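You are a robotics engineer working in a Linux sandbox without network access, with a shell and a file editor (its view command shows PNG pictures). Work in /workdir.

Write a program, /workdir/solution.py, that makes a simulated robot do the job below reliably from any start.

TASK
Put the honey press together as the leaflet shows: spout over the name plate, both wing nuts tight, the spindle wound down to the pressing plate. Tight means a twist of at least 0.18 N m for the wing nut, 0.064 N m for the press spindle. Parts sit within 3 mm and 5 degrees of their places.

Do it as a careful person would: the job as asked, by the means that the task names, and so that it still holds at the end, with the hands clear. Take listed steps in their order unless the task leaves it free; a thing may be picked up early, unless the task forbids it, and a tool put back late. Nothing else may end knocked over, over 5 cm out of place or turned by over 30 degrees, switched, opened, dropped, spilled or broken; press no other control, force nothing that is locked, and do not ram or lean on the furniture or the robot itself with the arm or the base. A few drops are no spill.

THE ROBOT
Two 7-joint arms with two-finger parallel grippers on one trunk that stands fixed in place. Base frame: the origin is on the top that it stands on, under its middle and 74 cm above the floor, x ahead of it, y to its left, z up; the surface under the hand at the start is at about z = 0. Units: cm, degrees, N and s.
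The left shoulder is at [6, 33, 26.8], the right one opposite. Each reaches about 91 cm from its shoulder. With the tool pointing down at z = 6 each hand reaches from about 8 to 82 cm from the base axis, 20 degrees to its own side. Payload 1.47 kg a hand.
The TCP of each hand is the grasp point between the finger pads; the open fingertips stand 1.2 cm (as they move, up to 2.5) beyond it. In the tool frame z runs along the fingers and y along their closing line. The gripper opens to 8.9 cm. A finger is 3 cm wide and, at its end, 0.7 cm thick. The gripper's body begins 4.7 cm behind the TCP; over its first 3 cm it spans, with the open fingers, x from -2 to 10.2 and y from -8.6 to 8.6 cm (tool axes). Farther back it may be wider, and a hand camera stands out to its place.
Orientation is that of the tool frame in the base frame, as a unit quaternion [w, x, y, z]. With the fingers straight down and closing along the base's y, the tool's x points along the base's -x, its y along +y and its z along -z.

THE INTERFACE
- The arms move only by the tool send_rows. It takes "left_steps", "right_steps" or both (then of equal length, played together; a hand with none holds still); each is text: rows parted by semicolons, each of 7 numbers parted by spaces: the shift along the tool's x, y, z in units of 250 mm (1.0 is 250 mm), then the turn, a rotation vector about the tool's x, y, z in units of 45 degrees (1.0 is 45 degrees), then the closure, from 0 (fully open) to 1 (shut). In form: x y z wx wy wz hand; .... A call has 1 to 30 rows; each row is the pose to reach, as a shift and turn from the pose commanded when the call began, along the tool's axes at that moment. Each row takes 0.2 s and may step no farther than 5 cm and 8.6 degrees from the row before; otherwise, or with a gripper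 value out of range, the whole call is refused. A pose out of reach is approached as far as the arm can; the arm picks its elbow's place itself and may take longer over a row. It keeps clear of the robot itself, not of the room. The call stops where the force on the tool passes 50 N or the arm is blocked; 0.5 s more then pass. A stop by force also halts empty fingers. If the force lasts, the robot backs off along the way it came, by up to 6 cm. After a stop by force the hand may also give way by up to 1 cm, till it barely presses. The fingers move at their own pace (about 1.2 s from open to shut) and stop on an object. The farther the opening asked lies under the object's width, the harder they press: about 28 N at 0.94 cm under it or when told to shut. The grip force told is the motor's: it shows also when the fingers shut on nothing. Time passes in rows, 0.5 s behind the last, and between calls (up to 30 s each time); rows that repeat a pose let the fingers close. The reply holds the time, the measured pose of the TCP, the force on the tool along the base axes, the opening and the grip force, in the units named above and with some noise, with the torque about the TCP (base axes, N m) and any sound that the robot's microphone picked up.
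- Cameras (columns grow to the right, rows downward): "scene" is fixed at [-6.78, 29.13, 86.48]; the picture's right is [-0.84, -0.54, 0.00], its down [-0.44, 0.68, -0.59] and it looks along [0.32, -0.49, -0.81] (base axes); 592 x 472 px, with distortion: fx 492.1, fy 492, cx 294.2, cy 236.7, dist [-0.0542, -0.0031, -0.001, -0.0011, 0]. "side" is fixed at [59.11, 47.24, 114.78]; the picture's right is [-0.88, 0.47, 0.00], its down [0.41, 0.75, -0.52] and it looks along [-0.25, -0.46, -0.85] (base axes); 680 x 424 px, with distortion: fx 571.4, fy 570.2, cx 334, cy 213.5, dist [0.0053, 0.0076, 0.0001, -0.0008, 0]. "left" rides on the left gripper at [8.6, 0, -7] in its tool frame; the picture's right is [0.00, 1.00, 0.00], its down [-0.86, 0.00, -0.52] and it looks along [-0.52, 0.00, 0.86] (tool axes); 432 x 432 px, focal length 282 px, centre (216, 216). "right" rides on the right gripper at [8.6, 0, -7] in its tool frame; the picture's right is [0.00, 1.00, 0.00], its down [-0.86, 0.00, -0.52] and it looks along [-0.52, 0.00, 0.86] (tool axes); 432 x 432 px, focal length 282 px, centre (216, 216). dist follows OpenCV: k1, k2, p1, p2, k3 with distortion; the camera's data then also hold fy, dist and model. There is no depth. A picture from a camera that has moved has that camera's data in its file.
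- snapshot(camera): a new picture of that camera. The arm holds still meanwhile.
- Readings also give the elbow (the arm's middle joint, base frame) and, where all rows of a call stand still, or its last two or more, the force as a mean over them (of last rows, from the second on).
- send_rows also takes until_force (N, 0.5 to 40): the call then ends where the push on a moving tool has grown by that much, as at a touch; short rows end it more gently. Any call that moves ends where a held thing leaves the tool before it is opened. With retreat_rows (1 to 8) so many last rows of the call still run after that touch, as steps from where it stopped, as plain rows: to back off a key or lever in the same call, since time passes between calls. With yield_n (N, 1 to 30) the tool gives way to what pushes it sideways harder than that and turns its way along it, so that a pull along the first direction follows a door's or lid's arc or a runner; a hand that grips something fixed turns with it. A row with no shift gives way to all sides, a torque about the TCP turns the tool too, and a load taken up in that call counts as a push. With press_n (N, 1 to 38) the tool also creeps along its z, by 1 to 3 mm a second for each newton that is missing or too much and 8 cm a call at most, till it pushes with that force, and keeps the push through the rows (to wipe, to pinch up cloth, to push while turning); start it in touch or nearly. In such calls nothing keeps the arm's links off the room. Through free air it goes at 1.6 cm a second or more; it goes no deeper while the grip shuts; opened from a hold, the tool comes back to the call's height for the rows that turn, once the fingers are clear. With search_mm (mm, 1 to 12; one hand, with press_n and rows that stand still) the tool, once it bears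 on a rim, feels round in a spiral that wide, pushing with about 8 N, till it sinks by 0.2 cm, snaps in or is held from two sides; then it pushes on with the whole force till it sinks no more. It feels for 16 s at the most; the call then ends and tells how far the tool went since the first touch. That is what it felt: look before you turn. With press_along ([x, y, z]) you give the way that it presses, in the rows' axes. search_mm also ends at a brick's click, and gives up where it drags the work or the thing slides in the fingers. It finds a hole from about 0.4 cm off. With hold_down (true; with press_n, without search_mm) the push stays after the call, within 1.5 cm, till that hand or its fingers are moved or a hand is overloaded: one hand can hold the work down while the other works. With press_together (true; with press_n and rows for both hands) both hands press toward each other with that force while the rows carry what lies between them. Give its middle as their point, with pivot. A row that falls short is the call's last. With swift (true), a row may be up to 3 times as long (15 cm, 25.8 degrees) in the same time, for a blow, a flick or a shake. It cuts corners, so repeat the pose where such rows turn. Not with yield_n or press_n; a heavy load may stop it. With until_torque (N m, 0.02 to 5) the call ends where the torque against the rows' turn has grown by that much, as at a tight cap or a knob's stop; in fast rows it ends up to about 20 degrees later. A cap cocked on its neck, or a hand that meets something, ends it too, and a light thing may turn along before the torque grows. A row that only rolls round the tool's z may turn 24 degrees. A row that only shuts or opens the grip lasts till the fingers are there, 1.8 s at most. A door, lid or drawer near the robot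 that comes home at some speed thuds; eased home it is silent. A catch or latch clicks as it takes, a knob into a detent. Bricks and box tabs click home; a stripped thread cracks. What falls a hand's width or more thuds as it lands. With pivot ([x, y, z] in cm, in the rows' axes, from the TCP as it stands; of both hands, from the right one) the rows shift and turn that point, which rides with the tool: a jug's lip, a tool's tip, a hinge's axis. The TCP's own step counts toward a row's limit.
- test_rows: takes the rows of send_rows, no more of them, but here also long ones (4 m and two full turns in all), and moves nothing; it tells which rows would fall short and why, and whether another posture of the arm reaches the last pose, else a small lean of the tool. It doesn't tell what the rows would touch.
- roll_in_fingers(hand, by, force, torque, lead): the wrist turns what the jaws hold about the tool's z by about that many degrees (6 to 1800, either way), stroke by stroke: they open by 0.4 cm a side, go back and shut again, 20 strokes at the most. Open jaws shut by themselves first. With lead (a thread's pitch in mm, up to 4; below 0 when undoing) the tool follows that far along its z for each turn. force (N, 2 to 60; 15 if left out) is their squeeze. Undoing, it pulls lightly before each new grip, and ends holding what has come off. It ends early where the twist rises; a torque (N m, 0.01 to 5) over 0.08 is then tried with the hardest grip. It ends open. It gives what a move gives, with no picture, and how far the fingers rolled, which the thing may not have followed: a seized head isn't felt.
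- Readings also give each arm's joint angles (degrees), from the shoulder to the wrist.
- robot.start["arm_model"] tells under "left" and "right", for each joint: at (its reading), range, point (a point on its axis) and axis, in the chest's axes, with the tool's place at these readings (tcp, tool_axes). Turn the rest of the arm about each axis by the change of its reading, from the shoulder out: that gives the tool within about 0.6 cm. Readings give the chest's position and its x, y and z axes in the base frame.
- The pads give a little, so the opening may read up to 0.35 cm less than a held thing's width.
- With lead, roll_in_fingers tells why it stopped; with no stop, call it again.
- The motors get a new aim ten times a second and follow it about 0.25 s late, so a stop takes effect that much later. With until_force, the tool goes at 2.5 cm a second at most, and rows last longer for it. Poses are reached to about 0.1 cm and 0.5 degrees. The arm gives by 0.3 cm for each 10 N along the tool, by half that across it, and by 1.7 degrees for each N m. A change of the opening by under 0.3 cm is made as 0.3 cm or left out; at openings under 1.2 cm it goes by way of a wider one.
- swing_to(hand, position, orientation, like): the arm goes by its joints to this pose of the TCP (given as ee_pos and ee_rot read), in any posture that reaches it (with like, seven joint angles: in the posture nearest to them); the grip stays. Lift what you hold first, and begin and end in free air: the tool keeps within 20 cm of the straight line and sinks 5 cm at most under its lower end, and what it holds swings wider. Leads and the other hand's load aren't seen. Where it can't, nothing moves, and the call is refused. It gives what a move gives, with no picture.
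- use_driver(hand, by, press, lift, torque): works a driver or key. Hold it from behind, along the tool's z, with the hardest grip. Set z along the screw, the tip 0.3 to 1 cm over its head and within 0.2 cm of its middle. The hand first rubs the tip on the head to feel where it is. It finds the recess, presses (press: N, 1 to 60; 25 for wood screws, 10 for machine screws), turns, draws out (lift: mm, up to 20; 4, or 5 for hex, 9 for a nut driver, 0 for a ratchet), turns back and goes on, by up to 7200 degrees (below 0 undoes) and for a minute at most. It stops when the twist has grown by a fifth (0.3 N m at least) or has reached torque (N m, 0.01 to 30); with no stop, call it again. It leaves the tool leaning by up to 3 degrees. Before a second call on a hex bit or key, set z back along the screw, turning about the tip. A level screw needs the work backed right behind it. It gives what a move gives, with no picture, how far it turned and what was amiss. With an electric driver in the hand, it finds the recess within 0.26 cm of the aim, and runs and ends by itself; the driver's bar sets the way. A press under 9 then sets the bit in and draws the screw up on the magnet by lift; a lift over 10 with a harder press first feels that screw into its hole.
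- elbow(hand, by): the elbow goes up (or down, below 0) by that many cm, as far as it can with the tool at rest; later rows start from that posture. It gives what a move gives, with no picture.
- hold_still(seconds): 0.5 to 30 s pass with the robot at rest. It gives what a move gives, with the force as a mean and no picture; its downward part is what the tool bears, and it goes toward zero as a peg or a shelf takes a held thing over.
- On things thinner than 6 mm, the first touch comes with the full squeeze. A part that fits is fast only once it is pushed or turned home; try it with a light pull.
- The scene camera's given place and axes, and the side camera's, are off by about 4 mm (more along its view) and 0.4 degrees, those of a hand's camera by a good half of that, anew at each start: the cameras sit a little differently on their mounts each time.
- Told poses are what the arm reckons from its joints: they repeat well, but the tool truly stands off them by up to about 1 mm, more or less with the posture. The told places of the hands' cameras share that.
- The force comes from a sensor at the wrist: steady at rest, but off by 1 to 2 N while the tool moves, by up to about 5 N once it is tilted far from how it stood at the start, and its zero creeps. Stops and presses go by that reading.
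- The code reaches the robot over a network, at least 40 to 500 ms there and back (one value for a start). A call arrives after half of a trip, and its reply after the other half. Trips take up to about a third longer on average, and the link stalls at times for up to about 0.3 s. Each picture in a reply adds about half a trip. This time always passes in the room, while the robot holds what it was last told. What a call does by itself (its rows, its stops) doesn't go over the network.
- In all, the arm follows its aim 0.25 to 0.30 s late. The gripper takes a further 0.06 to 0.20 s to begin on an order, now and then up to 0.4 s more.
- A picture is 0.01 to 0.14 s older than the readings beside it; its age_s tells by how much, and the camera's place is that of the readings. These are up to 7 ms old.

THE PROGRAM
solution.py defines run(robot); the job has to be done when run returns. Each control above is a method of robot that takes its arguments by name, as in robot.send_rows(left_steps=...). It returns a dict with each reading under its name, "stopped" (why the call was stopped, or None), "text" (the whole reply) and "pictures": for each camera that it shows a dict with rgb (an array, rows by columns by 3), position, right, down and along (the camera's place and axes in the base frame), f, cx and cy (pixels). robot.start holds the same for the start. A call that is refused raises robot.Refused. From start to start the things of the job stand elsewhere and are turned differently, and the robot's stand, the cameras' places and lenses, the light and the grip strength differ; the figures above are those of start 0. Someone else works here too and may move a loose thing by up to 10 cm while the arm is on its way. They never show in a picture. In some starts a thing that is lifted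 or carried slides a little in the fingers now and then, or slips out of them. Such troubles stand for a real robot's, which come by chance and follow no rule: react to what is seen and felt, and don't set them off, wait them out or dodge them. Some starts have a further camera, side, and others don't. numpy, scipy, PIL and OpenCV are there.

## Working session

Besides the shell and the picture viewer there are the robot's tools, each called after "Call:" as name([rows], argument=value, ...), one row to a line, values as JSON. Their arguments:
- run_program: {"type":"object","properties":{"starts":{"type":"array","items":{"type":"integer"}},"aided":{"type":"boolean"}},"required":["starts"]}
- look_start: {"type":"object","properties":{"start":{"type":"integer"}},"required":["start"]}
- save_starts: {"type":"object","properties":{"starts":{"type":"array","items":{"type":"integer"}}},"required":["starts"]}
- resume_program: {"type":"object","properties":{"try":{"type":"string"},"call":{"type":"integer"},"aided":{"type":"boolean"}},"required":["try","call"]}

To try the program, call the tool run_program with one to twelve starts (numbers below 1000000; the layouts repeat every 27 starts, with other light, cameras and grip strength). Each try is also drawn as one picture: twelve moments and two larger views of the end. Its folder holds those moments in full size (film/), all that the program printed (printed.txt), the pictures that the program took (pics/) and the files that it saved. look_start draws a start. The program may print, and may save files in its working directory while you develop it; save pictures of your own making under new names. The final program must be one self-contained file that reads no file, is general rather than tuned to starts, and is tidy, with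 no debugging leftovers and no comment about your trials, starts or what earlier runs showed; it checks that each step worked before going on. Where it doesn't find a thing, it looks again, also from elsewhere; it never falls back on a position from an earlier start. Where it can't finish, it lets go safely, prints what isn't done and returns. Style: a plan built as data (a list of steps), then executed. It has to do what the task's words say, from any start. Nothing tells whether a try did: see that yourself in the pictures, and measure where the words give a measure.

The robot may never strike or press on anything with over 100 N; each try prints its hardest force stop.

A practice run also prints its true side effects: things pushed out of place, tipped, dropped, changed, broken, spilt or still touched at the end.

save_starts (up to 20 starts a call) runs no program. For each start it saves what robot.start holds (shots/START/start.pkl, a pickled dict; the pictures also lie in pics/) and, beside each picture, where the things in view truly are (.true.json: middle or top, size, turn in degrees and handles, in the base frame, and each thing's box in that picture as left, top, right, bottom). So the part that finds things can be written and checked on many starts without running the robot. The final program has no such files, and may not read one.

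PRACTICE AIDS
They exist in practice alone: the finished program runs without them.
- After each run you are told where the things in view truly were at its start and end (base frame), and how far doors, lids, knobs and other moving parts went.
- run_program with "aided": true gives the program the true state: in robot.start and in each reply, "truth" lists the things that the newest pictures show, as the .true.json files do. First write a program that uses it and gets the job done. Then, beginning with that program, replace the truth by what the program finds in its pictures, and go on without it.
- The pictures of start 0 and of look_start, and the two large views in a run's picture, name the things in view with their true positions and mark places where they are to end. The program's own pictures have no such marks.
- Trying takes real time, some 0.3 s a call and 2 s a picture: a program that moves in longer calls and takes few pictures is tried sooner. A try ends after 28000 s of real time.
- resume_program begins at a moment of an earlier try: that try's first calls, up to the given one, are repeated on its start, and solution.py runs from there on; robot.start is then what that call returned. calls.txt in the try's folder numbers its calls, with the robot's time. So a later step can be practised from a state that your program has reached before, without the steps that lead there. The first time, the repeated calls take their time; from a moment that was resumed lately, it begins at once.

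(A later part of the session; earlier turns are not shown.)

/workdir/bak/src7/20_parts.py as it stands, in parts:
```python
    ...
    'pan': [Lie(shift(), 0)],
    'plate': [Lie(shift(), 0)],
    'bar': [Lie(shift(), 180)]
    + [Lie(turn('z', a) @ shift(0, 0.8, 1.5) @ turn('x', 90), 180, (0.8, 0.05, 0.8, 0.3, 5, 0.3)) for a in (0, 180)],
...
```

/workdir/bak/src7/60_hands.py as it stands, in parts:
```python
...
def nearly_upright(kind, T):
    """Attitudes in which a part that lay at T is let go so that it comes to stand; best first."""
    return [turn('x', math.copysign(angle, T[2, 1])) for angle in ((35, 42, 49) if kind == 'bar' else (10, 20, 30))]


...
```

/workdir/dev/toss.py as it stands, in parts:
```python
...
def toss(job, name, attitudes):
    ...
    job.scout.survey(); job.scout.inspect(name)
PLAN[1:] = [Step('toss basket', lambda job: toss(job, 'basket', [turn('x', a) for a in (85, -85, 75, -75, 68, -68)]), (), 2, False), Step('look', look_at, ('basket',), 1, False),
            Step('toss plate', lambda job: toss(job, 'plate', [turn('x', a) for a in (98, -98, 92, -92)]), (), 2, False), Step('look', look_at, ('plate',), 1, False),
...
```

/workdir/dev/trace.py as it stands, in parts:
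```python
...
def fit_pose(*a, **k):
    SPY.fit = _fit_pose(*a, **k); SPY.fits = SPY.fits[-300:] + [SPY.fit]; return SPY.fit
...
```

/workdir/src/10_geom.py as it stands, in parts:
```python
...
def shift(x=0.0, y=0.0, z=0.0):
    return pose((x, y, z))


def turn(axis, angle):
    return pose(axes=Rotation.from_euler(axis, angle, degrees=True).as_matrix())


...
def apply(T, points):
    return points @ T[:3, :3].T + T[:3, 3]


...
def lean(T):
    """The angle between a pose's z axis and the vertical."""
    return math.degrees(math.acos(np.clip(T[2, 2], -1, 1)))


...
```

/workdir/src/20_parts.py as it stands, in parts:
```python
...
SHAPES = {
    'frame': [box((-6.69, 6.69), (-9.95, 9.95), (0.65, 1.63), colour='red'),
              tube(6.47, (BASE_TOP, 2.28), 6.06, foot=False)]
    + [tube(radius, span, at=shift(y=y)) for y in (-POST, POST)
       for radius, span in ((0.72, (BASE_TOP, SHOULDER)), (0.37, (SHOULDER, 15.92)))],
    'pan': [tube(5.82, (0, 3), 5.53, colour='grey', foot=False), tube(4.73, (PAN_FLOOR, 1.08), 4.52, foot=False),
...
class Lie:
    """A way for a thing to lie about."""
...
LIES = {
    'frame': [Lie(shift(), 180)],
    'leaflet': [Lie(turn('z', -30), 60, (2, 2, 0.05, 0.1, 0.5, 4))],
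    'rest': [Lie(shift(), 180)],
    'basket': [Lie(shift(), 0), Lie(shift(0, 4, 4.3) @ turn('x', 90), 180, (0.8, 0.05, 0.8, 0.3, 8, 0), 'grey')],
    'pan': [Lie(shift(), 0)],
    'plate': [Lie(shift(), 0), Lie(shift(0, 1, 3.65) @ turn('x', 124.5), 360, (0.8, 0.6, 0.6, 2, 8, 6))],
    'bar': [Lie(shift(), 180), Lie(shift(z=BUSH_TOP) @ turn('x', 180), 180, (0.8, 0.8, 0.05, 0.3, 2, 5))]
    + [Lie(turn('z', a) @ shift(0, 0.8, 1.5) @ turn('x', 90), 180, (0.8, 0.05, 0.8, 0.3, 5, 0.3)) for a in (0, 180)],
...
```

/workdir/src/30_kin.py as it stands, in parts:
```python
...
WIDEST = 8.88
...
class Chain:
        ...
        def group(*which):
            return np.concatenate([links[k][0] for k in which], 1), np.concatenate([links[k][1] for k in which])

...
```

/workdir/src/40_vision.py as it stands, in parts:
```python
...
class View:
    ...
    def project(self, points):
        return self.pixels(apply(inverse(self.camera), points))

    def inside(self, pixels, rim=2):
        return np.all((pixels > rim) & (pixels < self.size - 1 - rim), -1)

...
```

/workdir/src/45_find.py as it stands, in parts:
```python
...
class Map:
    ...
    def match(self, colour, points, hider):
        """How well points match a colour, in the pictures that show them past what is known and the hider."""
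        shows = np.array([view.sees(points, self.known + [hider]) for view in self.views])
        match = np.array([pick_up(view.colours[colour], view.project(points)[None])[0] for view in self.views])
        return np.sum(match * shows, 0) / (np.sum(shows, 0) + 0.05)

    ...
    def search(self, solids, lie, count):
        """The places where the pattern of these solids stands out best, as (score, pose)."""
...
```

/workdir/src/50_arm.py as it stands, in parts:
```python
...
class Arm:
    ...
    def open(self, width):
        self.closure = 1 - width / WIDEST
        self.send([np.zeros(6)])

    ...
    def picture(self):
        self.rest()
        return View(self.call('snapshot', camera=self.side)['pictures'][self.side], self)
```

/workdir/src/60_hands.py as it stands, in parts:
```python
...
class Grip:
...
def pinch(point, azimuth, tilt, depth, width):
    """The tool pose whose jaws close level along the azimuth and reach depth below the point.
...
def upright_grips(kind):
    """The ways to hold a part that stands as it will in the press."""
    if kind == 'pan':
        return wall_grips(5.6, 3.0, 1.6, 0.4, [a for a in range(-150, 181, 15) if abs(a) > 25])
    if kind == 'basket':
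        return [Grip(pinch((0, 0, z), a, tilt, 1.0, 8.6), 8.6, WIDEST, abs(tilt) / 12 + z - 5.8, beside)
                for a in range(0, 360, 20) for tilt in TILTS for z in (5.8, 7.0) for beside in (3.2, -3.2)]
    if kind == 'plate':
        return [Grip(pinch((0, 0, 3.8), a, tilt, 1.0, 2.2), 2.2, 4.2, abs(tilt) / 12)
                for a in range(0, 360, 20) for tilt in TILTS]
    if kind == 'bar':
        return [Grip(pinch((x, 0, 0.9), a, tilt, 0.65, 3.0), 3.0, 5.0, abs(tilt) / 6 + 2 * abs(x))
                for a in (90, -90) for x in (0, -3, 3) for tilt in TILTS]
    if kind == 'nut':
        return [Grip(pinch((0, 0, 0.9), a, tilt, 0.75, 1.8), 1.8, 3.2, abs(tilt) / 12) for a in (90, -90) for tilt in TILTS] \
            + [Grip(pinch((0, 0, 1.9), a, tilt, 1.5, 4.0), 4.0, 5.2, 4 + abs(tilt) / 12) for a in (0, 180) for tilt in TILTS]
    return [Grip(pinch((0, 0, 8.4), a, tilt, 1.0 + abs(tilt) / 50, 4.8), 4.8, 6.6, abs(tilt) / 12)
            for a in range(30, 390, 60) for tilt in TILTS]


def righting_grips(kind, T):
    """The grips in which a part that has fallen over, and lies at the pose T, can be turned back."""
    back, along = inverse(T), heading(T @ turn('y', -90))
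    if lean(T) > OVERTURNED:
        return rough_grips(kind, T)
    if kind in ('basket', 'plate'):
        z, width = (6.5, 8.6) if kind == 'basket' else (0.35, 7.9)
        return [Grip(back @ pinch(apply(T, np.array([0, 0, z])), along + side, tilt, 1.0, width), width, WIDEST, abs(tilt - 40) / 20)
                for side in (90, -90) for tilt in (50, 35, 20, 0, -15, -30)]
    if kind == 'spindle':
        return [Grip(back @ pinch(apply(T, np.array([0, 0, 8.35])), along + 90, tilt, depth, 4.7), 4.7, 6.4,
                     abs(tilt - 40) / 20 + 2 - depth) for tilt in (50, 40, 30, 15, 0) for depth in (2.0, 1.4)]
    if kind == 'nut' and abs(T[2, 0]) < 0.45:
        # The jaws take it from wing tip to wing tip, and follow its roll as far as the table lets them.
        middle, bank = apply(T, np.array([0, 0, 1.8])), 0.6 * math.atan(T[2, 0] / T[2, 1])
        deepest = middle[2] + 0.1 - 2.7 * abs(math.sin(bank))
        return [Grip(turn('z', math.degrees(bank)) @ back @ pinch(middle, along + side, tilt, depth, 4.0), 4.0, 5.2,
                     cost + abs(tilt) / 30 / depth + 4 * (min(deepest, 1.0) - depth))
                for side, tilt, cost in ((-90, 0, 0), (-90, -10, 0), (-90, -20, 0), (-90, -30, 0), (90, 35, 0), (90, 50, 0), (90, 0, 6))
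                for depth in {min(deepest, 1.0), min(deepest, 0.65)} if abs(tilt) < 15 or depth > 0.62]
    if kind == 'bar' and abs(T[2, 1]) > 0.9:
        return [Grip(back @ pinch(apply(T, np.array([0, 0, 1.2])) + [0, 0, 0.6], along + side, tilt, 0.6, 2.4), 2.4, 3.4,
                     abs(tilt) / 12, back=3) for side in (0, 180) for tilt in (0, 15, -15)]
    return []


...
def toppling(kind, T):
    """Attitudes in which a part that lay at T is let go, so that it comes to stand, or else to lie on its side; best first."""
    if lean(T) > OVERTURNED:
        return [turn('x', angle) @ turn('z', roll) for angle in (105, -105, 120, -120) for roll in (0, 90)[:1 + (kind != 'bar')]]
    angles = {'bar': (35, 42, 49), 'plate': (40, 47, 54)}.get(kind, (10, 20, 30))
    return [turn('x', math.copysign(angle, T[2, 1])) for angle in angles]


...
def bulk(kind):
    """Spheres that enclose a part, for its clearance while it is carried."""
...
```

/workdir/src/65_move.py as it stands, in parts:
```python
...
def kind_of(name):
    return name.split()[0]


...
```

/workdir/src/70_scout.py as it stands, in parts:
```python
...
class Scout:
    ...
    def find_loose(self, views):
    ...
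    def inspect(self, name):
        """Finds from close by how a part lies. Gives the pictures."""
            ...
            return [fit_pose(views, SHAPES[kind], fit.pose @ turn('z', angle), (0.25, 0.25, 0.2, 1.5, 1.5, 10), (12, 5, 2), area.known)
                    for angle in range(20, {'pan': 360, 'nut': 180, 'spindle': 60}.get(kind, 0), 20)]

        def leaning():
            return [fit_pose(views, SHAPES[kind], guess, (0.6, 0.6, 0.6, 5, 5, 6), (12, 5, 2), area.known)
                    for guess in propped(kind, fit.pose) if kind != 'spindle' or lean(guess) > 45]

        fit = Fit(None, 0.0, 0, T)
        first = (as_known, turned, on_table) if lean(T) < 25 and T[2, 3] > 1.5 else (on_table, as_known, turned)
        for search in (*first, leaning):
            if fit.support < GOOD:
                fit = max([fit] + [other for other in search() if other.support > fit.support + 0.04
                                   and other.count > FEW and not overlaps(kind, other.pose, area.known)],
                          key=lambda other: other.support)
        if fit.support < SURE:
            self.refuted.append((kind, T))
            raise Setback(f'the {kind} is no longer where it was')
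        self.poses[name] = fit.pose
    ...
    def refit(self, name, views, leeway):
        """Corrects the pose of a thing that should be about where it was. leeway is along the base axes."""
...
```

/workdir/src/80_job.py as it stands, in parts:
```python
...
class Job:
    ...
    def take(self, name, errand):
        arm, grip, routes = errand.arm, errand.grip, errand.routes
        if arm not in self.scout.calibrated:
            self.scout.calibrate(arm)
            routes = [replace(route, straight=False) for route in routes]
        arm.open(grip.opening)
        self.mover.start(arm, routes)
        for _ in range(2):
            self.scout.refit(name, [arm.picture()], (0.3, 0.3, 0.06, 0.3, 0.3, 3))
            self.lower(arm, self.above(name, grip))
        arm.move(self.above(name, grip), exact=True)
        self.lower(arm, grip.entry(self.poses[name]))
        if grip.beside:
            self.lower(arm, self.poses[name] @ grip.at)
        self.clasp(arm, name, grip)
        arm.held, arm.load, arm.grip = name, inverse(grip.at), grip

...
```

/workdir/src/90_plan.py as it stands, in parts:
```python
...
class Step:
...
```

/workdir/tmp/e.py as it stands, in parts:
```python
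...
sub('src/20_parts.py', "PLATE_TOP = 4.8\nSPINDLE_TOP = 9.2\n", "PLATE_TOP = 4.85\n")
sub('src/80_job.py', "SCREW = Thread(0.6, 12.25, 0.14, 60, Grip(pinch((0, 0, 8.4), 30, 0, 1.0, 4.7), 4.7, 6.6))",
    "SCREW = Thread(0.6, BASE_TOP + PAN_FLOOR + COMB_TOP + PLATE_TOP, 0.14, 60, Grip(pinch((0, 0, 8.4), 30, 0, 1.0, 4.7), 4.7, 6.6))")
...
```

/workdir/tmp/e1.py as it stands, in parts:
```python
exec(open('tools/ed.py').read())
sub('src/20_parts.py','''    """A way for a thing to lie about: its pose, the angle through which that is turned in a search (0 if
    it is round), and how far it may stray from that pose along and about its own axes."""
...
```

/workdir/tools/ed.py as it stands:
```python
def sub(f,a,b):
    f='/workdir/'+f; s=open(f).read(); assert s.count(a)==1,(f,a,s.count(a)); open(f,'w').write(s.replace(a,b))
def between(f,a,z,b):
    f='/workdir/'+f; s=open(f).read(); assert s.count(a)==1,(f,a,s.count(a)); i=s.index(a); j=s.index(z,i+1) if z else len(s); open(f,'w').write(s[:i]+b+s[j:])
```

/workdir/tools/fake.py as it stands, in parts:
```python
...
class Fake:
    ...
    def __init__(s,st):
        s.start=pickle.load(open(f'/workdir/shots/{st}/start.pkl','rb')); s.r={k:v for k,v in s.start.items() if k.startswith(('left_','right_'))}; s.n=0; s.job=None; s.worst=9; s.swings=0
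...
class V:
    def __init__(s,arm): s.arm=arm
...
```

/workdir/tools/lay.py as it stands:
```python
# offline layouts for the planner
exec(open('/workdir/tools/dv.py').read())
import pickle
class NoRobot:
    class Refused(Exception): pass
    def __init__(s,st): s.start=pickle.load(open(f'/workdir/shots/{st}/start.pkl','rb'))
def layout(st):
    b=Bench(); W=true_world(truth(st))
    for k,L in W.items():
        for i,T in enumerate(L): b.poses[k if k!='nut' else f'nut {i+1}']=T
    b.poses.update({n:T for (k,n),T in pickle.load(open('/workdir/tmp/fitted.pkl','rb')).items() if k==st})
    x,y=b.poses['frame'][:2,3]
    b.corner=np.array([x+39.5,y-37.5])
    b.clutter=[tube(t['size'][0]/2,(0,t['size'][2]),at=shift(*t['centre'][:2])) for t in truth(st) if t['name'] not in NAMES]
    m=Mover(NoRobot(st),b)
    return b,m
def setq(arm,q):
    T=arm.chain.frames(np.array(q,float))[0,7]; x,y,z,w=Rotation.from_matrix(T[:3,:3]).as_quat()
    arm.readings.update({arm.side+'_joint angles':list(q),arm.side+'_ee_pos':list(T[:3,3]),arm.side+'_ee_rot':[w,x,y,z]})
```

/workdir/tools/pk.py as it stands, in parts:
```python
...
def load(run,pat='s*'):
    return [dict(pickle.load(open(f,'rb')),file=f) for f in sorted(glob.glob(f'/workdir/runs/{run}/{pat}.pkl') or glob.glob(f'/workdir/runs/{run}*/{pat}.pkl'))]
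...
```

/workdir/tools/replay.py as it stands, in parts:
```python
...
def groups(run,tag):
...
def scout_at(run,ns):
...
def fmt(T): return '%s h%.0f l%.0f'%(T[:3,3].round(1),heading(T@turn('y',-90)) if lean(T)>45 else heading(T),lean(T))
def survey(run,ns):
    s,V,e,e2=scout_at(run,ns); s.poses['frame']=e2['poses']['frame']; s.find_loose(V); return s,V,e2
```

```bash
cd /workdir && cat > tmp/t3.py <<'E'
exec(open('/workdir/tools/replay.py').read())
ims=[]
for run in sys.argv[1:]:
    for ns in groups(run,'survey')[1:]:
        s,V,e,e2=scout_at(run,ns)
        tr=[t for v in V for t in v.d['reply'].get('truth',[])]; t={t['name']:t for t in tr}.get('pressing plate')
        if not t or t['tilt']<90: continue
        s.poses['frame']=e2['poses']['frame']; s.find_loose(V); s.poses.pop('plate',None); s.bench.clutter=[]
        area=s.area(V,0.4); print(run,ns[0],t['centre'])
        for lie in LIES['plate']:
            for k,(score,g) in enumerate(area.search(SHAPES['plate'],lie,12)):
                f=fit_pose(V,SHAPES['plate'],g,lie.leeway,others=area.known)
                d=math.dist(apply(f.pose,np.array([0,0,2.4])),t['centre'])
                if d<4 or k<1: print('   ',k,'score %.2f sup %.2f n%d d%.1f'%(score,f.support,f.count,d),fmt(g),'->',fmt(f.pose))
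        if len(ims)<24:
            for v in V[:6]:
                p=v.project(np.array([t['centre']],float))[0]
                if v.inside(p): ims.append(cv2.resize(cv2.getRectSubPix(np.uint8(v.rgb[...,::-1]),(90,90),tuple(map(float,p))),(200,200),interpolation=cv2.INTER_CUBIC))
        if len(ims)%8>5: break
while len(ims)%8: ims.append(0*ims[0])
cv2.imwrite('tmp/m.png',np.vstack([np.hstack(ims[i:i+8]) for i in range(0,len(ims),8)]))
E
python3 tmp/t3.py 032_start7 032_start10 032_start13 032_start25
```

```text
032_start7 261 [23.5, -38.1, 2.2]
    0 score 0.41 sup 0.18 n40 d88.5 [61.  41.7  0. ] h0 l0 -> [60.7 42.2  0. ] h-0 l0
    11 score 0.22 sup 0.18 n210 d1.5 [ 22.2 -38.7   0. ] h0 l0 -> [ 22.1 -38.6  -0. ] h-0 l0
    0 score 0.51 sup 0.24 n101 d75.6 [38.3 36.4  3.6] h-46 l124 -> [38.4 36.9  4. ] h-38 l126
032_start7 333 [23.5, -38.1, 2.2]
    0 score 0.41 sup 0.14 n98 d77.0 [25.4 39.3  0. ] h0 l0 -> [25.4 38.8 -0. ] h-0 l0
    8 score 0.22 sup 0.16 n214 d1.5 [ 22.2 -38.7   0. ] h0 l0 -> [ 22.3 -39.   -0. ] h-0 l0
    0 score 0.59 sup 0.26 n30 d84.4 [54.4 37.9  3.6] h79 l124 -> [55.2 38.   3.8] h75 l124
032_start7 471 [23.5, -38.1, 2.2]
    0 score 0.43 sup 0.18 n85 d85.5 [55.8 41.7  0. ] h0 l0 -> [55.9 41.  -0. ] h0 l0
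    0 score 0.47 sup 0.21 n134 d75.6 [38.8 36.9  3.6] h-53 l124 -> [38.4 36.9  4. ] h-38 l124
032_start10 252 [37.6, -46.7, 2.2]
    0 score 0.46 sup 0.15 n93 d87.5 [15.  39.3  0. ] h0 l0 -> [14.5 37.7 -0. ] h-0 l0
    5 score 0.33 sup 0.23 n164 d0.3 [ 37.  -47.1   0. ] h0 l0 -> [ 37.3 -46.7  -0. ] h-0 l0
    0 score 0.54 sup 0.21 n107 d85.4 [15.8 37.9  3.6] h-39 l124 -> [15.5 37.5  3.6] h-45 l126
032_start13 191 [51.6, -53.8, 2.2]
    0 score 0.42 sup 0.17 n101 d86.1 [50.6 32.1  0. ] h0 l0 -> [50.4 32.2 -0. ] h-0 l0
    10 score 0.26 sup 0.19 n153 d1.8 [ 53.  -54.7   0. ] h0 l0 -> [ 53.2 -54.5   0. ] h0 l0
    0 score 0.60 sup 0.19 n35 d111.3 [14.  51.9  3.6] h-9 l124 -> [14.3 52.   3.5] h-6 l126
032_start13 237 [51.6, -53.8, 2.2]
    0 score 0.42 sup 0.19 n114 d86.2 [50.6 31.7  0. ] h0 l0 -> [50.8 32.4 -0. ] h0 l0
    0 score 0.50 sup 0.16 n154 d82.6 [33.5 25.6  3.6] h152 l124 -> [33.  25.1  3.1] h144 l125
032_start13 358 [51.6, -53.8, 2.2]
    0 score 0.44 sup 0.19 n99 d86.2 [50.6 31.7  0. ] h0 l0 -> [50.9 32.4 -0. ] h0 l0
    0 score 0.51 sup 0.17 n148 d82.7 [33.5 25.6  3.6] h152 l124 -> [33.  25.1  3. ] h143 l123
032_start25 233 [15.5, -51.8, 2.2]
    0 score 0.64 sup 0.25 n115 d0.5 [ 15.4 -51.5   0. ] h0 l0 -> [ 15.5 -51.4   0. ] h-0 l0
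    0 score 0.62 sup 0.37 n23 d48.5 [ 63.4 -52.5   3.6] h-90 l124 -> [ 63.9 -52.5   3.7] h-89 l124
    4 score 0.50 sup 0.18 n113 d2.1 [ 17.  -50.8   3.6] h116 l124 -> [ 16.5 -51.5   3.4] h116 l125
032_start25 281 [15.5, -51.8, 2.2]
    0 score 0.56 sup 0.22 n114 d0.5 [ 15.4 -51.5   0. ] h0 l0 -> [ 15.5 -51.3   0. ] h-0 l0
    0 score 0.62 sup 0.22 n65 d98.4 [18.9 46.6  3.6] h20 l124 -> [19.7 45.6  3.1] h25 l124
032_start25 357 [15.5, -51.8, 2.2]
    0 score 0.51 sup 0.19 n105 d1.0 [ 15.  -51.1   0. ] h0 l0 -> [ 14.7 -51.2   0. ] h-0 l0
    0 score 0.60 sup 0.20 n117 d84.3 [20.8 33.3  3.6] h-53 l124 -> [21.1 33.6  3.3] h-47 l126
    9 score 0.45 sup 0.20 n115 d2.6 [ 16.9 -50.2   3.6] h-61 l124 -> [ 17.2 -50.5   3.4] h-63 l124
032_start25 469 [15.5, -51.8, 2.2]
    0 score 0.63 sup 0.24 n117 d0.4 [ 15.4 -51.9   0. ] h0 l0 -> [ 15.6 -51.5   0. ] h-0 l0
    0 score 0.54 sup 0.23 n132 d84.7 [21.9 32.6  3.6] h160 l124 -> [22.1 31.8  3.9] h153 l126
    1 score 0.52 sup 0.42 n101 d0.5 [ 16.5 -50.5   3.6] h-83 l124 -> [ 16.3 -50.2   3.2] h-108 l123
    2 score 0.51 sup 0.23 n125 d3.2 [ 16.3 -50.9   3.6] h94 l124 -> [ 16.5 -50.7   3.8] h98 l126
```

View /workdir/tmp/m.png

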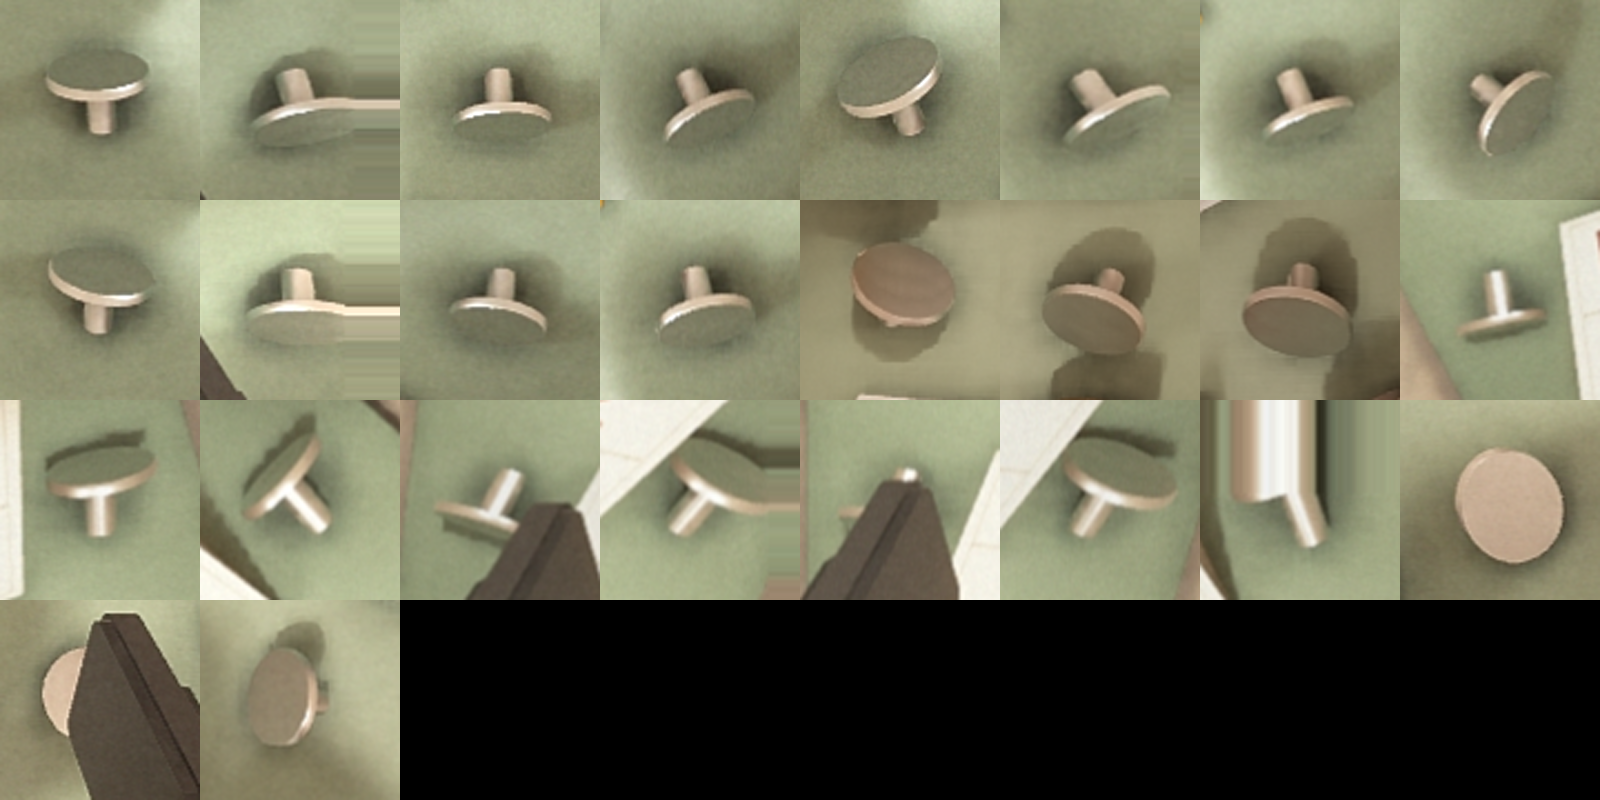

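```bash
cd /workdir && cat > tmp/e2.py <<'E'
exec(open('tools/ed.py').read())
sub('src/20_parts.py',"""    'plate': [Lie(shift(), 0), Lie(shift(0, 1, 3.65) @ turn('x', 124.5), 360, (0.8, 0.6, 0.6, 2, 8, 6))],
""","""    'plate': [Lie(shift(), 0)],
""")
sub('src/60_hands.py',"""    if kind in ('basket', 'plate'):
        z, width = (6.5, 8.6) if kind == 'basket' else (0.35, 7.9)
        return [Grip(back @ pinch(apply(T, np.array([0, 0, z])), along + side, tilt, 1.0, width), width, WIDEST, abs(tilt - 40) / 20)
""","""    if kind == 'basket':
        return [Grip(back @ pinch(apply(T, np.array([0, 0, 6.5])), along + side, tilt, 1.0, 8.6), 8.6, WIDEST, abs(tilt - 40) / 20)
""")
sub('src/60_hands.py',"""    angles = {'bar': (35, 42, 49), 'plate': (40, 47, 54)}.get(kind, (10, 20, 30))
    return [turn('x', math.copysign(angle, T[2, 1])) for angle in angles]
""","""    return [turn('x', math.copysign(angle, T[2, 1])) for angle in ((35, 42, 49) if kind == 'bar' else (10, 20, 30))]
""")
sub('src/70_scout.py',"""        first = (as_known, turned, on_table) if lean(T) < 25 and T[2, 3] > 1.5 else (on_table, as_known, turned)
""","""        trusted = lean(T) < 25 and T[2, 3] > 1.5 or kind == 'basket' and lean(T) > 25
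        first = (as_known, turned, on_table) if trusted else (on_table, as_known, turned)
""")
sub('src/80_job.py',"""        for _ in range(2):
            self.scout.refit(name, [arm.picture()], (0.3, 0.3, 0.06, 0.3, 0.3, 3))
""","""        for close in (False, True):
            view = arm.picture()
            if close or view.inside(view.project(self.poses[name][:3, 3]), 15):
                self.scout.refit(name, [view], (0.3, 0.3, 0.06, 0.3, 0.3, 3))
""")
E
python3 tmp/e2.py; cat > tmp/t4.py <<'E'
exec(open('/workdir/tools/replay.py').read())
def nxt(run,n):
    later=sorted(f for f in glob.glob(f'/workdir/runs/{run}/s*.pkl') if int(os.path.basename(f)[1:5])>n)
    return pickle.load(open(later[0],'rb'))['extra'] if later else None
for run in sys.argv[1:]:
    bad=0; t0=time.time(); ns_=0
    for ns in groups(run,'survey'):
        s,V,e2=survey(run,ns); ns_+=1
        for k in('basket','bar','spindle','pan','plate'):
            a,b=s.poses.get(k),e2['poses'].get(k)
            if (a is None)!=(b is None) or a is not None and (math.dist(a[:3,3],b[:3,3])>1 or abs(lean(a)-lean(b))>8): print(run,'survey',ns[0],k,a is not None and fmt(a),'| was',b is not None and fmt(b))
    # inspects
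    log=open(f'runs/{run}/log.txt').read().split('\n'); names=[]; cur=None
    for l in log:
        m=re.match(r">+ inspect \['(.*)'\]",l)
        if m: cur=m.group(1); names.append([cur,None])
        m=re.match(r"  #(\d+)",l)
        if m and names and names[-1][1] is None: names[-1][1]=int(m.group(1))
    ni=0
    for ns in groups(run,'inspect'):
        name=[n for n,c in names if c and c<=ns[0]+1][-1]
        if name not in('basket','bar','spindle') or len(ns)<2: continue
        s,V,e,e2=scout_at(run,ns); s.mounted.discard(name)
        s.close_views=lambda name,d: (apply(s.poses[name],bulk(kind_of(name))[:,:3]).mean(0),V)
        try: s.inspect(name); a=s.poses[name]
        except Setback as x: print(run,'inspect',ns,name,x); continue
        b=e2['poses'].get(name); ni+=1
        if b is not None and (math.dist(a[:3,3],b[:3,3])>.6 or abs(lean(a)-lean(b))>6): print(run,'inspect',ns,name,fmt(a),'| was',fmt(b))
    print(run,ns_,ni,'%.0fs'%(time.time()-t0),flush=True)
E
(python3 tmp/t4.py $(cd runs; ls -d 024_*) > tmp/a.txt 2>&1 & python3 tmp/t4.py $(cd runs; ls -d 025_*) > tmp/b.txt 2>&1; wait); cat tmp/a.txt tmp/b.txt
```

```text
024_start20 2 9 17s
024_start21 inspect [920, 927] spindle [ 43.9 -14.5   0.7] h3 l1 | was [ 45.1 -15.9   0.8] h3 l12
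024_start21 3 10 21s
024_start22 13 9 97s
024_start23 6 15 30s
024_start24 1 10 10s
024_start25 1 9 12s
024_start26 3 9 26s
024_start54 1 10 12s
024_start56 1 10 12s
024_start60 survey 957 spindle [25.5 37.5  0.8] h25 l2 | was [21.6 40.1  0.4] h6 l72
024_start60 survey 1008 spindle [24.6 38.4  0.8] h49 l2 | was [28.8 37.8  0.8] h47 l1
024_start60 survey 1125 spindle [26.  37.1  0.8] h20 l1 | was [ 4.6 -4.3  0.9] h1 l2
024_start60 survey 1223 spindle [28.5 36.1  0.8] h40 l0 | was [ 66.5 -27.3   0.8] h-6 l2
024_start60 survey 1272 spindle [25.4 37.2  0.8] h-6 l1 | was [30.9 42.1  0.3] h-167 l69
024_start60 survey 1322 spindle [28.7 37.3  0.8] h37 l2 | was [24.6 39.   0.8] h43 l1
024_start60 inspect [938, 947] spindle the spindle is no longer where it was
024_start60 inspect [987, 997] spindle the spindle is no longer where it was
024_start60 inspect [1040, 1046] spindle the spindle is no longer where it was
024_start60 inspect [1088, 1094] spindle the spindle is no longer where it was
024_start60 inspect [1155, 1162] spindle the spindle is no longer where it was
024_start60 inspect [1205, 1211] spindle the spindle is no longer where it was
024_start60 inspect [1254, 1261] spindle the spindle is no longer where it was
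024_start60 inspect [1304, 1311] spindle the spindle is no longer where it was
024_start60 inspect [1354, 1363] spindle the spindle is no longer where it was
024_start60 10 7 43s
024_start66 5 9 31s
024_start70 1 10 11s
025_start111 5 12 35s
025_start112 survey 477 plate False | was [ 33.3 -10.2   7.4] h90 l0
025_start112 survey 579 plate False | was [ 33.4 -10.2   7.4] h90 l0
025_start112 4 10 26s
025_start113 1 10 11s
025_start114 1 9 10s
025_start115 3 12 22s
025_start117 2 11 18s
025_start118 4 10 31s
025_start121 1 9 11s
025_start122 1 9 11s
025_start126 1 9 12s
025_start127 1 9 12s
025_start130 1 9 12s
```

```bash
cd /workdir
cat tools/dry.sh; time tools/dry.sh 2>&1 | tail -40
```

```text
#!/bin/bash
cd /workdir; export OMP_NUM_THREADS=1
L=("$@"); [ ${#L[@]} -eq 0 ] && L=($(seq 0 26))
A=(); B=(); for i in "${!L[@]}"; do if ((i%2)); then B+=(${L[$i]}); else A+=(${L[$i]}); fi; done
(QUIET=1 timeout 1500 python3 tools/fake.py "${A[@]}" > tmp/d1.txt 2>&1 & QUIET=1 timeout 1500 python3 tools/fake.py "${B[@]}" > tmp/d2.txt 2>&1; wait); sort -n tmp/d1.txt tmp/d2.txt | cut -c1-230
                                                                                                                                     ~~~^^^^^^^^^^
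                                                                                                                                     ~~~^^^^^^^^^^
                                     ~~~^^^^^^^^^^^^^^^^^^^^^^^^^^^^^^
                                     ~~~^^^^^^^^^^^^^^^^^^^^^^^^^^^^^^
    for st in map(int,sys.argv[1:]): dry(st,'QUIET' not in os.environ)
    for st in map(int,sys.argv[1:]): dry(st,'QUIET' not in os.environ)
    getattr(job,step.action.__name__)(*step.parts)
    getattr(job,step.action.__name__)(*step.parts)
    s.lift=e.stages[0][2,3]-s.poses[name][2,3] if e.stages else 0; s.mover.arms[0].robot.out.append('c%.0f+%.0f'%(e.cost,e.sequel)); _re(s,name,e)
    s.lift=e.stages[0][2,3]-s.poses[name][2,3] if e.stages else 0; s.mover.arms[0].robot.out.append('c%.0f+%.0f'%(e.cost,e.sequel)); _re(s,name,e)
    ~~~~~~~~~~~~~~~~~~~~~~~~~~~~~~~~~^^^^^^^^^^^^^
    ~~~~~~~~~~~~~~~~~~~~~~~~~~~~~~~~~^^^^^^^^^^^^^
  File "/workdir/tools/fake.py", line 56, in run_errand
  File "/workdir/tools/fake.py", line 56, in run_errand
  File "/workdir/tools/fake.py", line 74, in dry
  File "/workdir/tools/fake.py", line 74, in dry
  File "/workdir/tools/fake.py", line 80, in <module>
  File "/workdir/tools/fake.py", line 80, in <module>
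  File "<string>", line 1844, in take
  File "<string>", line 1844, in take
  File "<string>", line 1870, in run_errand
  File "<string>", line 1870, in run_errand
  File "<string>", line 1975, in mount
  File "<string>", line 1975, in mount
AttributeError: 'V' object has no attribute 'inside'
AttributeError: 'V' object has no attribute 'inside'
Traceback (most recent call last):
Traceback (most recent call last):
real	0m54.570s
user	0m58.789s
sys	0m0.878s
```

```bash
cd /workdir && cat tools/fake.py
```

```text
# kinematic dry run of the whole job on a layout (no vision, no contact)
exec(open('/workdir/tools/lay.py').read())
import time
class Fake:
    class Refused(Exception): pass
    def __init__(s,st):
        s.start=pickle.load(open(f'/workdir/shots/{st}/start.pkl','rb')); s.r={k:v for k,v in s.start.items() if k.startswith(('left_','right_'))}; s.n=0; s.job=None; s.worst=9; s.swings=0
    def arm(s,side): return s.job.mover.arms[side=='left']
    def setq(s,side,q):
        T=s.arm(side).chain.frames(q)[0,7]; x,y,z,w=Rotation.from_matrix(T[:3,:3]).as_quat()
        s.r.update({side+'_joint angles':list(q),side+'_ee_pos':list(T[:3,3]),side+'_ee_rot':[w,x,y,z]})
    def reply(s): s.n+=1; return dict(s.r,stopped=None)
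    def watch(s,side,q):
        a=s.arm(side); B=a.chain.body(q,s.r[side+'_gripper_width']); B=B[len(a.chain.spheres[0]):]
        g=room_gap(B[None,:,:3],B[:,3],s.true.solids()[1:3]+shape_of('leaflet',s.true.poses['leaflet'])+s.true.clutter)[0]
        if g<s.worst and s.n>6: s.worst=g; s.where=s.step+side[0]+str(s.n)
    def send_rows(s,**kw):
        side='left' if 'left_steps' in kw else 'right'; a=s.arm(side); q=a.joints[None]; T0=a.tool; prev=T0
        for row in kw[side+'_steps'].split(';'):
            v=np.array(row.split(),float); T=T0@nudge(np.r_[v[:3]*25,v[3:6]*45]); d,an=apart(prev,T); prev=T
            assert d<=5 and (an<=8.6 or (an<=24 and not v[:5].any())),(d,an)
            q,miss=a.chain.track(q,T[None],3); q=np.clip(q,*a.chain.limits); s.watch(side,q[0])
        s.setq(side,q[0]); w=WIDEST*(1-v[6]); s.r[side+'_gripper_width']=w if w>0.01 else s.width
        return s.reply()
    def swing_to(s,hand,like,**kw):
        for q in np.linspace(s.arm(hand).joints,like,12): s.watch(hand,q)
        s.setq(hand,np.array(like)); s.swings+=1; return s.reply()
    def hold_still(s,**kw): return s.reply()
class V:
    def __init__(s,arm): s.arm=arm
Arm.picture=lambda s: V(s)
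Scout.refit=lambda s,name,*a,**k: s.poses[name]
Scout.in_hand=lambda s,*a,**k: None
Scout.see_press=lambda s,*a,**k: dict(s.poses)
Scout.inspect=lambda s,name: s.close_views(name,NEAR[kind_of(name)])[1]
Job.review=lambda s: s.scout.close_views('plate',32)
def insert(s,arm,place,search):
    arm.move(place@inverse(arm.load))
    if SEATS[arm.held].thread: arm.orbit((arm.tool@arm.load)[:3,3],FIRST_TURN,0,5)
    return True
Job.insert=insert
def screw_down(s,name):
    arm,last=s.reach_round(name); T=s.poses[name]; arm.orbit(T[:3,3],wrap(heading(T)-last-90)+90,0); arm.roll(-180); T[2,3]=SEATS[name].thread.end; s.mover.rise(arm)
Job.screw_down=screw_down
_clasp=Job.clasp
def clasp(s,arm,name,grip):
    arm.robot.width=grip.width; arm.robot.out.append('%s%s%d'%(name[0]+name[-1],arm.side[0].upper(),180-lean(arm.tool))+('(w%.1f)'%grip.width if (name in SMALL and grip.width<3.9 and grip.width!=1.8 or name=='basket' and grip.width<1) else '')); _clasp(s,arm,name,grip)
Job.clasp=clasp
def set_down(s,arm,goal):
    arm.move(goal@inverse(arm.load)); n=arm.held; T0=s.poses[n]; s.let_go(arm); T=s.poses[n]; arm.robot.out.append('>%.0f/%.0fcm/up%.0f'%(lean(T),apart(T0,T)[0],s.lift))
    if lean(T)<35: s.poses[n]=standing(*T[:2,3],0,heading(T))
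    elif n[:3]=='nut' and abs(T[2,0])<.1: s.poses[n]=T@turn('z',18.5)
Job.set_down=set_down
_re=Job.run_errand
def run_errand(s,name,e):
    s.lift=e.stages[0][2,3]-s.poses[name][2,3] if e.stages else 0; s.mover.arms[0].robot.out.append('c%.0f+%.0f'%(e.cost,e.sequel)); _re(s,name,e)
Job.run_errand=run_errand
def dry(st,verbose=False):
    r=Fake(st); job=r.job=Job(r); r.true,_=layout(st); r.out=[]; t0=time.time(); r.step='prepare'
    for a in job.mover.arms: r.setq(a.side,a.joints); a.rest()
    try:
        for a in job.mover.arms: a.move(shift(z=max(0,38-a.tool[2,3]))@a.tool)
        arm=job.mover.arms[0]; n=0
        for x,y,az in STATIONS:
            with contextlib.suppress(NoRoom):
                job.mover.look(arm,(x,max(y,job.bench.corner[1]+15),0),{52:0,46:1},{24:0,12:.7},around(az)); n+=1
                job.bench.corner=r.true.corner.copy()
        job.poses['frame']=F=r.true.poses['frame']
        for az in (-90,0,90,180):
            with contextlib.suppress(NoRoom): job.mover.look(arm,apply(F,np.array([0,0,4])),{30:0,35:1},{0:0,10:1},around(az)); n+=10
        r.out+=['views%d'%n]*(n<46); job.poses.update({k:v.copy() for k,v in r.true.poses.items()}); job.bench.clutter=r.true.clutter; job.scout.calibrated=set(job.mover.arms)
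        for step in PLAN[1:]:
            r.step=step.title; t1=time.time(); r.out+=['|']*(step.parts==('pan',))
            getattr(job,step.action.__name__)(*step.parts)
            if verbose: print(step.title,'%.1fs'%(time.time()-t1),r.n,arm.joints)
    except Setback as e: r.out.append('FAIL %s: %s'%(r.step,e))
    print(st,'%.0fs calls %d swings %d gap %.1f(%s)'%(time.time()-t0,r.n,r.swings,r.worst,r.where[-12:]),' '.join(r.out),flush=True)
    return job
if __name__=='__main__':
    for st in map(int,sys.argv[1:]): dry(st,'QUIET' not in os.environ)
def why(job,name,grips):
    T=job.poses[name]; high=lifted(T,bulk(kind_of(name)),job.bench.travel_height()); print(name,T[:3,3],'lean %.0f roll %.0f axis %.0f'%(lean(T),np.degrees(np.arcsin(T[2,0])),heading(T@turn('y',-90))))
    for g in grips:
        op=(g.opening,g.width); tools=sampled([[high@g.at,T@g.at]],1)[0]; out=[]
        for arm in job.mover.arms:
            room=job.mover.room(arm,op,[name]); gap=room.hand_gap(tools)
            if arm.side=='right':
                S={'table':room.solids[:1],'wall':room.solids[1:3],'clutter':job.bench.clutter,**{n:shape_of(n,P) for n,P in job.poses.items() if n!=name}}
                d={(n,w):room_gap(carried(tools,sp),sp[:,3],s).min() for n,s in S.items() for w,sp in (('body',room.body),('fing',room.fingers))}
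                out.append('tilt %.0f w%.1f gap %.2f '%(180-lean(T@g.at),g.width,gap.min())+' '.join('%s/%s %.2f'%(*k,v) for k,v in d.items() if v<(.7 if k[1]=='body' else .08)))
            if gap.min()>=0:
                q,miss=arm.chain.track(arm.chain.random_postures(200),np.tile(T@g.at,(200,1,1)),30,1e-2); q=wrap(q); c=arm.chain.clearance(q,room); k=np.argmax(c-100*miss)
                out.append('%s ik %.1f n%d plan %d'%(arm.side[0],c[k]-100*miss[k],np.sum((c>0)&(miss<.1)),len(job.mover.plan(arm,[Route([high@g.at,T@g.at])],op,[name]))))
        print('  ',' | '.join(out))
```

```bash
cd /workdir && python3 - <<'E'
exec(open('tools/ed.py').read())
sub('tools/fake.py',"    def __init__(s,arm): s.arm=arm\n","    def __init__(s,arm): s.arm=arm\n    def inside(s,*a): return True\n    def project(s,*a): return None\n")
E
time tools/dry.sh 2>&1 | tail -40
```

```text
Still running in the background as job /tmp/bash_jobs.1000/49ba238e6114 (pid 12219).
```

```bash
cd /workdir && python3 - <<'E'
s=open('dev/toss.py').read()
i=s.index('PLAN[1:] =')
s=s[:i]+'''PLAN[1:1] = [Step('toss basket', lambda job: toss(job, 'basket', [turn('x', a) for a in (85, -85, 80, -80, 75, -75)]), (), 2, False), Step('look', look_at, ('basket',), 1, False),
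            Step('toss spindle', toss_spindle, (), 2, False), Step('look', look_at, ('spindle',), 1, False),
            Step('toss bar', lambda job: toss(job, 'bar', [turn('x', a) for a in (80, -80, 72, -72, 66, -66)]), (), 2, False), Step('look', look_at, ('bar',), 1, False)]
'''
open('dev/toss.py','w').write(s)
E
cat src/50_arm.py; sed -n 84,170p src/65_move.py
```

```text
# ---------------------------------------------------------------------------- driving the arms

class Arm:
    """One arm with its gripper and camera."""

    def __init__(self, robot, side, readings):
        self.robot, self.side, self.readings = robot, side, readings
        self.chain = Chain(robot.start['arm_model'][side], np.array(robot.start['chest position']))
        self.closure = 1 - self.reading('gripper_width') / WIDEST
        self.mount = np.zeros(6)            # how the camera truly sits, against what is told
        self.held, self.load = None, None   # the part in the fingers, and its pose in the tool's frame
        self.grip = None
        self.aim = self.tool                # the pose last commanded, from which the rows count

    def reading(self, name):
        return np.array(self.readings[f'{self.side}_{name}'], float)

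    @property
    def tool(self):
        w, x, y, z = self.reading('ee_rot')
        return pose(self.reading('ee_pos'), Rotation.from_quat([x, y, z, w]).as_matrix())

    @property
    def joints(self):
        return self.reading('joint angles')

    @property
    def opening(self):
        return float(self.reading('gripper_width'))

    def call(self, control, **arguments):
        try:
            reply = getattr(self.robot, control)(**arguments)
        except self.robot.Refused as refusal:
            raise Setback(f'{control} was refused: {refusal}') from None
        self.readings.update(reply)
        return reply

    def unhindered(self, reply):
        if reply['stopped']:
            raise Setback(f'the {self.side} arm was {reply["stopped"].split(";")[0]}')

    def send(self, rows, **options):
        """Sends rows, each a shift and a rotation vector along the tool's axes."""
        text = '; '.join(' '.join(f'{v:.5f}' for v in [*(row[:3] / 25), *(row[3:] / 45), np.clip(self.closure, 0, 1)])
                         for row in rows)
        aim = self.aim @ nudge(rows[-1])
        reply = self.call('send_rows', **{f'{self.side}_steps': text}, **options)
        distance, angle = apart(aim, self.tool)
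        as_told = distance < 0.2 and angle < 1 and not reply['stopped'] and 'press_n' not in options
        self.aim = aim @ nudge(0.3 * difference(aim, self.tool)) if as_told else self.tool
        return reply

    def glide(self, goal, step=3.0, **options):
        """Moves straight toward the goal; gives the last reply, which may tell of a stop."""
        while True:
            move = difference(self.aim, goal)
            count = max(1, math.ceil(max(np.linalg.norm(move[:3]) / step, np.linalg.norm(move[3:]) / 8)))
            rows = [move * k / count for k in range(1, min(count, 30) + 1)]
            aim = self.aim @ nudge(rows[-1])
            reply = self.send(rows, **options)
            if count <= 30 or reply['stopped'] or apart(self.tool, aim)[0] > 1 or apart(self.tool, aim)[1] > 3:
                return reply

    def move(self, goal, step=3.0, exact=False):
        """Moves straight to the goal, and with exact corrects what is left over."""
        for _ in range(3):
            self.unhindered(self.glide(goal, step))
            distance, angle = apart(self.tool, goal)
            if distance < (0.07 if exact else 0.3) and angle < (0.3 if exact else 1.2):
                return
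        if distance > 0.3 or angle > 1.2:
            raise Setback(f'the {self.side} arm fell short')

    def feel(self, goal, step=1.0, force=6):
        """Moves straight toward the goal until it touches something; gives the way that is left."""
        self.glide(goal, step, until_force=force)
        return apart(self.tool, goal)[0]

    def orbit(self, middle, angle, pitch, step=8, **options):
        """Turns the tool clockwise about the vertical through a point, sinking as on a thread."""
        tool, count = self.aim, math.ceil(angle / step)
        rows = []
        for part in np.arange(1, count + 1) / count * angle:
            goal = standing(*middle[:2], -pitch * part / 360, -part) @ shift(*-middle[:2]) @ tool
            rows.append(np.r_[difference(tool, goal)[:3], -part * tool[2, :3]])
        return self.send(rows, **options)

    def roll(self, angle):
        count = max(1, math.ceil(abs(angle) / 20))
        self.unhindered(self.send([np.r_[np.zeros(5), angle * k / count] for k in range(1, count + 1)]))

    def swing(self, posture):
        """Goes by the joints to a posture; tells whether the arm took that posture.

        It goes in pieces so short that the tool keeps near a straight line and that neither the elbow
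        nor the wrist sinks much more than the tool, for else the robot picks another posture.
        """
        start = self.joints
        frames = self.chain.frames(np.linspace(start, posture, 21))
        path, heights = frames[:, 7, :3, 3], frames[:, [3, 5], 2, 3]
        chord = np.linspace(path[0], path[-1], 21)
        reply = None
        if np.linalg.norm(path - chord, axis=1).max() < 14 and path[:, 2].min() > chord[:, 2].min() - 3 \
                and np.max(heights[0] - heights) < 4.5 + max(0, path[0, 2] - path[-1, 2]) \
                and np.all(np.abs(posture - start) < [90, 90, 90, 90, 150, 150, 150]):
            x, y, z, w = Rotation.from_matrix(frames[-1, 7, :3, :3]).as_quat()
            with contextlib.suppress(Setback):
                reply = self.call('swing_to', hand=self.side, position=path[-1].tolist(),
                                  orientation=[w, x, y, z], like=posture.tolist())
        if reply is None:
            return np.abs(posture - start).max() > 6 and self.swing((start + posture) / 2) and self.swing(posture)
        self.aim = self.tool
        self.unhindered(reply)
        return np.abs(self.joints - posture).max() < 12

    def open(self, width):
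        self.closure = 1 - width / WIDEST
        self.send([np.zeros(6)])

    def rest(self, seconds=0.5):
        self.call('hold_still', seconds=seconds)

    def picture(self):
        self.rest()
        return View(self.call('snapshot', camera=self.side)['pictures'][self.side], self)

        other = self.other(arm)
        return Room(self.bench.solids([held], floor=10), self.rest_of_robot(arm, PARKED[other.side] if parked else other.joints),
                    openings or (arm.opening,), TRAVEL_MARGIN, spheres)

    def rise(self, arm):
        up = lifted(arm.tool, self.travel(arm, arm.held, arm.load).hand, self.bench.travel_height())
        if apart(arm.tool, up)[0] > 0.5:
            arm.unhindered(arm.glide(up, step=2))

    def swing(self, arm, posture, room):
        for tilt in (20, 70, 70) if arm.held else (180, 180):
            way = arm.chain.way(arm.joints, posture, room, tilt)
            if way and all(arm.swing(q) for q in way):
                return
        raise NoRoom(f'there is no clear way for the {arm.side} arm')

    def park(self, arm):
        if np.abs(arm.joints - PARKED[arm.side]).max() > 12:
            self.rise(arm)
            self.swing(arm, PARKED[arm.side], self.travel(arm, arm.held, arm.load, parked=False))

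    def plan(self, arm, routes, openings=None, without=(), carrying=None):
        """The routes that this arm can run, best first. Each gains two corners at the height for
        travel: one well clear of the walls, and one straight above its beginning.

        With carrying, a (part, load, posture), the plan is for a later moment.
        """
        if not routes:
            return []
        if carrying is None:
            self.rise(arm)
        held, load, posture = carrying or (arm.held, arm.load, arm.joints)
        travel, height = self.travel(arm, held, load, openings), self.bench.travel_height()
        tops = np.array([lifted(route.corners[0], travel.hand, height) for route in routes])
        entries = np.array([shift(-x, y) @ tops for x in (0, 2) for y in (0, 2)])
        first = np.argmax([travel.hand_gap(tools) >= 0 for tools in entries], 0)
        routes = [Route([entries[first[k], k], tops[k], *route.corners], route.cost, route.choice)
                  for k, route in enumerate(routes)]
        routes = solve(arm.chain, posture, routes, self.room(arm, openings or (arm.opening,), without), travel, self.effort)
        return [route for route in routes if not held or route.straight or route.posture[5] * posture[5] > 0]

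    def start(self, arm, routes):
        """Brings the arm above the beginning of the first planned route that it can get to."""
        self.park(self.other(arm))
        tried, before = [], arm.joints
        for route in routes:
            if len(tried) < 6 and all(np.abs(route.posture - posture).max() > 25 for posture in tried):
                tried.append(route.posture)
                with contextlib.suppress(NoRoom):
                    if route.straight and np.abs(arm.joints - before).max() < 3:
                        arm.move(route.corners[0])
                    else:
                        self.swing(arm, route.posture, self.travel(arm, arm.held, arm.load))
                    arm.move(route.corners[1])
                    return route
        raise NoRoom(f'the {arm.side} arm has no room')

    def go(self, arm, routes, openings=None, without=()):
        return self.start(arm, self.plan(arm, routes, openings, without))

    def look(self, arm, point, distances, tilts, azimuths, spots=None, without=()):
        """Takes a picture of a point. The choices are dicts of value: cost; spots should be in sight."""
        routes = []
        for (distance, a), (tilt, b), (azimuth, c) in itertools.product(distances.items(), tilts.items(), azimuths.items()):
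            tool = viewpoint(point, azimuth, tilt, distance)
            hidden = 0 if spots is None else np.mean(concealed((tool @ CAMERA)[:3, 3], spots, self.bench.things(without)))
            routes.append(Route([tool], a + b + c + 8 * hidden))
        arm.move(self.go(arm, routes).corners[-1], step=2)
        return arm.picture()


def viewpoint(point, azimuth, tilt, distance):
    """The tool pose that shows a point a little above the picture's middle, clear of the fingers."""
    sight = np.array([-math.sin(math.radians(24)), 0, math.cos(math.radians(24))])
    return shift(*point) @ turn('z', azimuth + 180) @ DOWN @ turn('y', tilt) @ shift(*-(CAMERA[:3, 3] + distance * sight))


def around(azimuth):
    """Azimuths to choose from, with their costs."""
    return {azimuth + aside: abs(aside) / 25 for aside in (0, 30, -30, 60, -60)}
```

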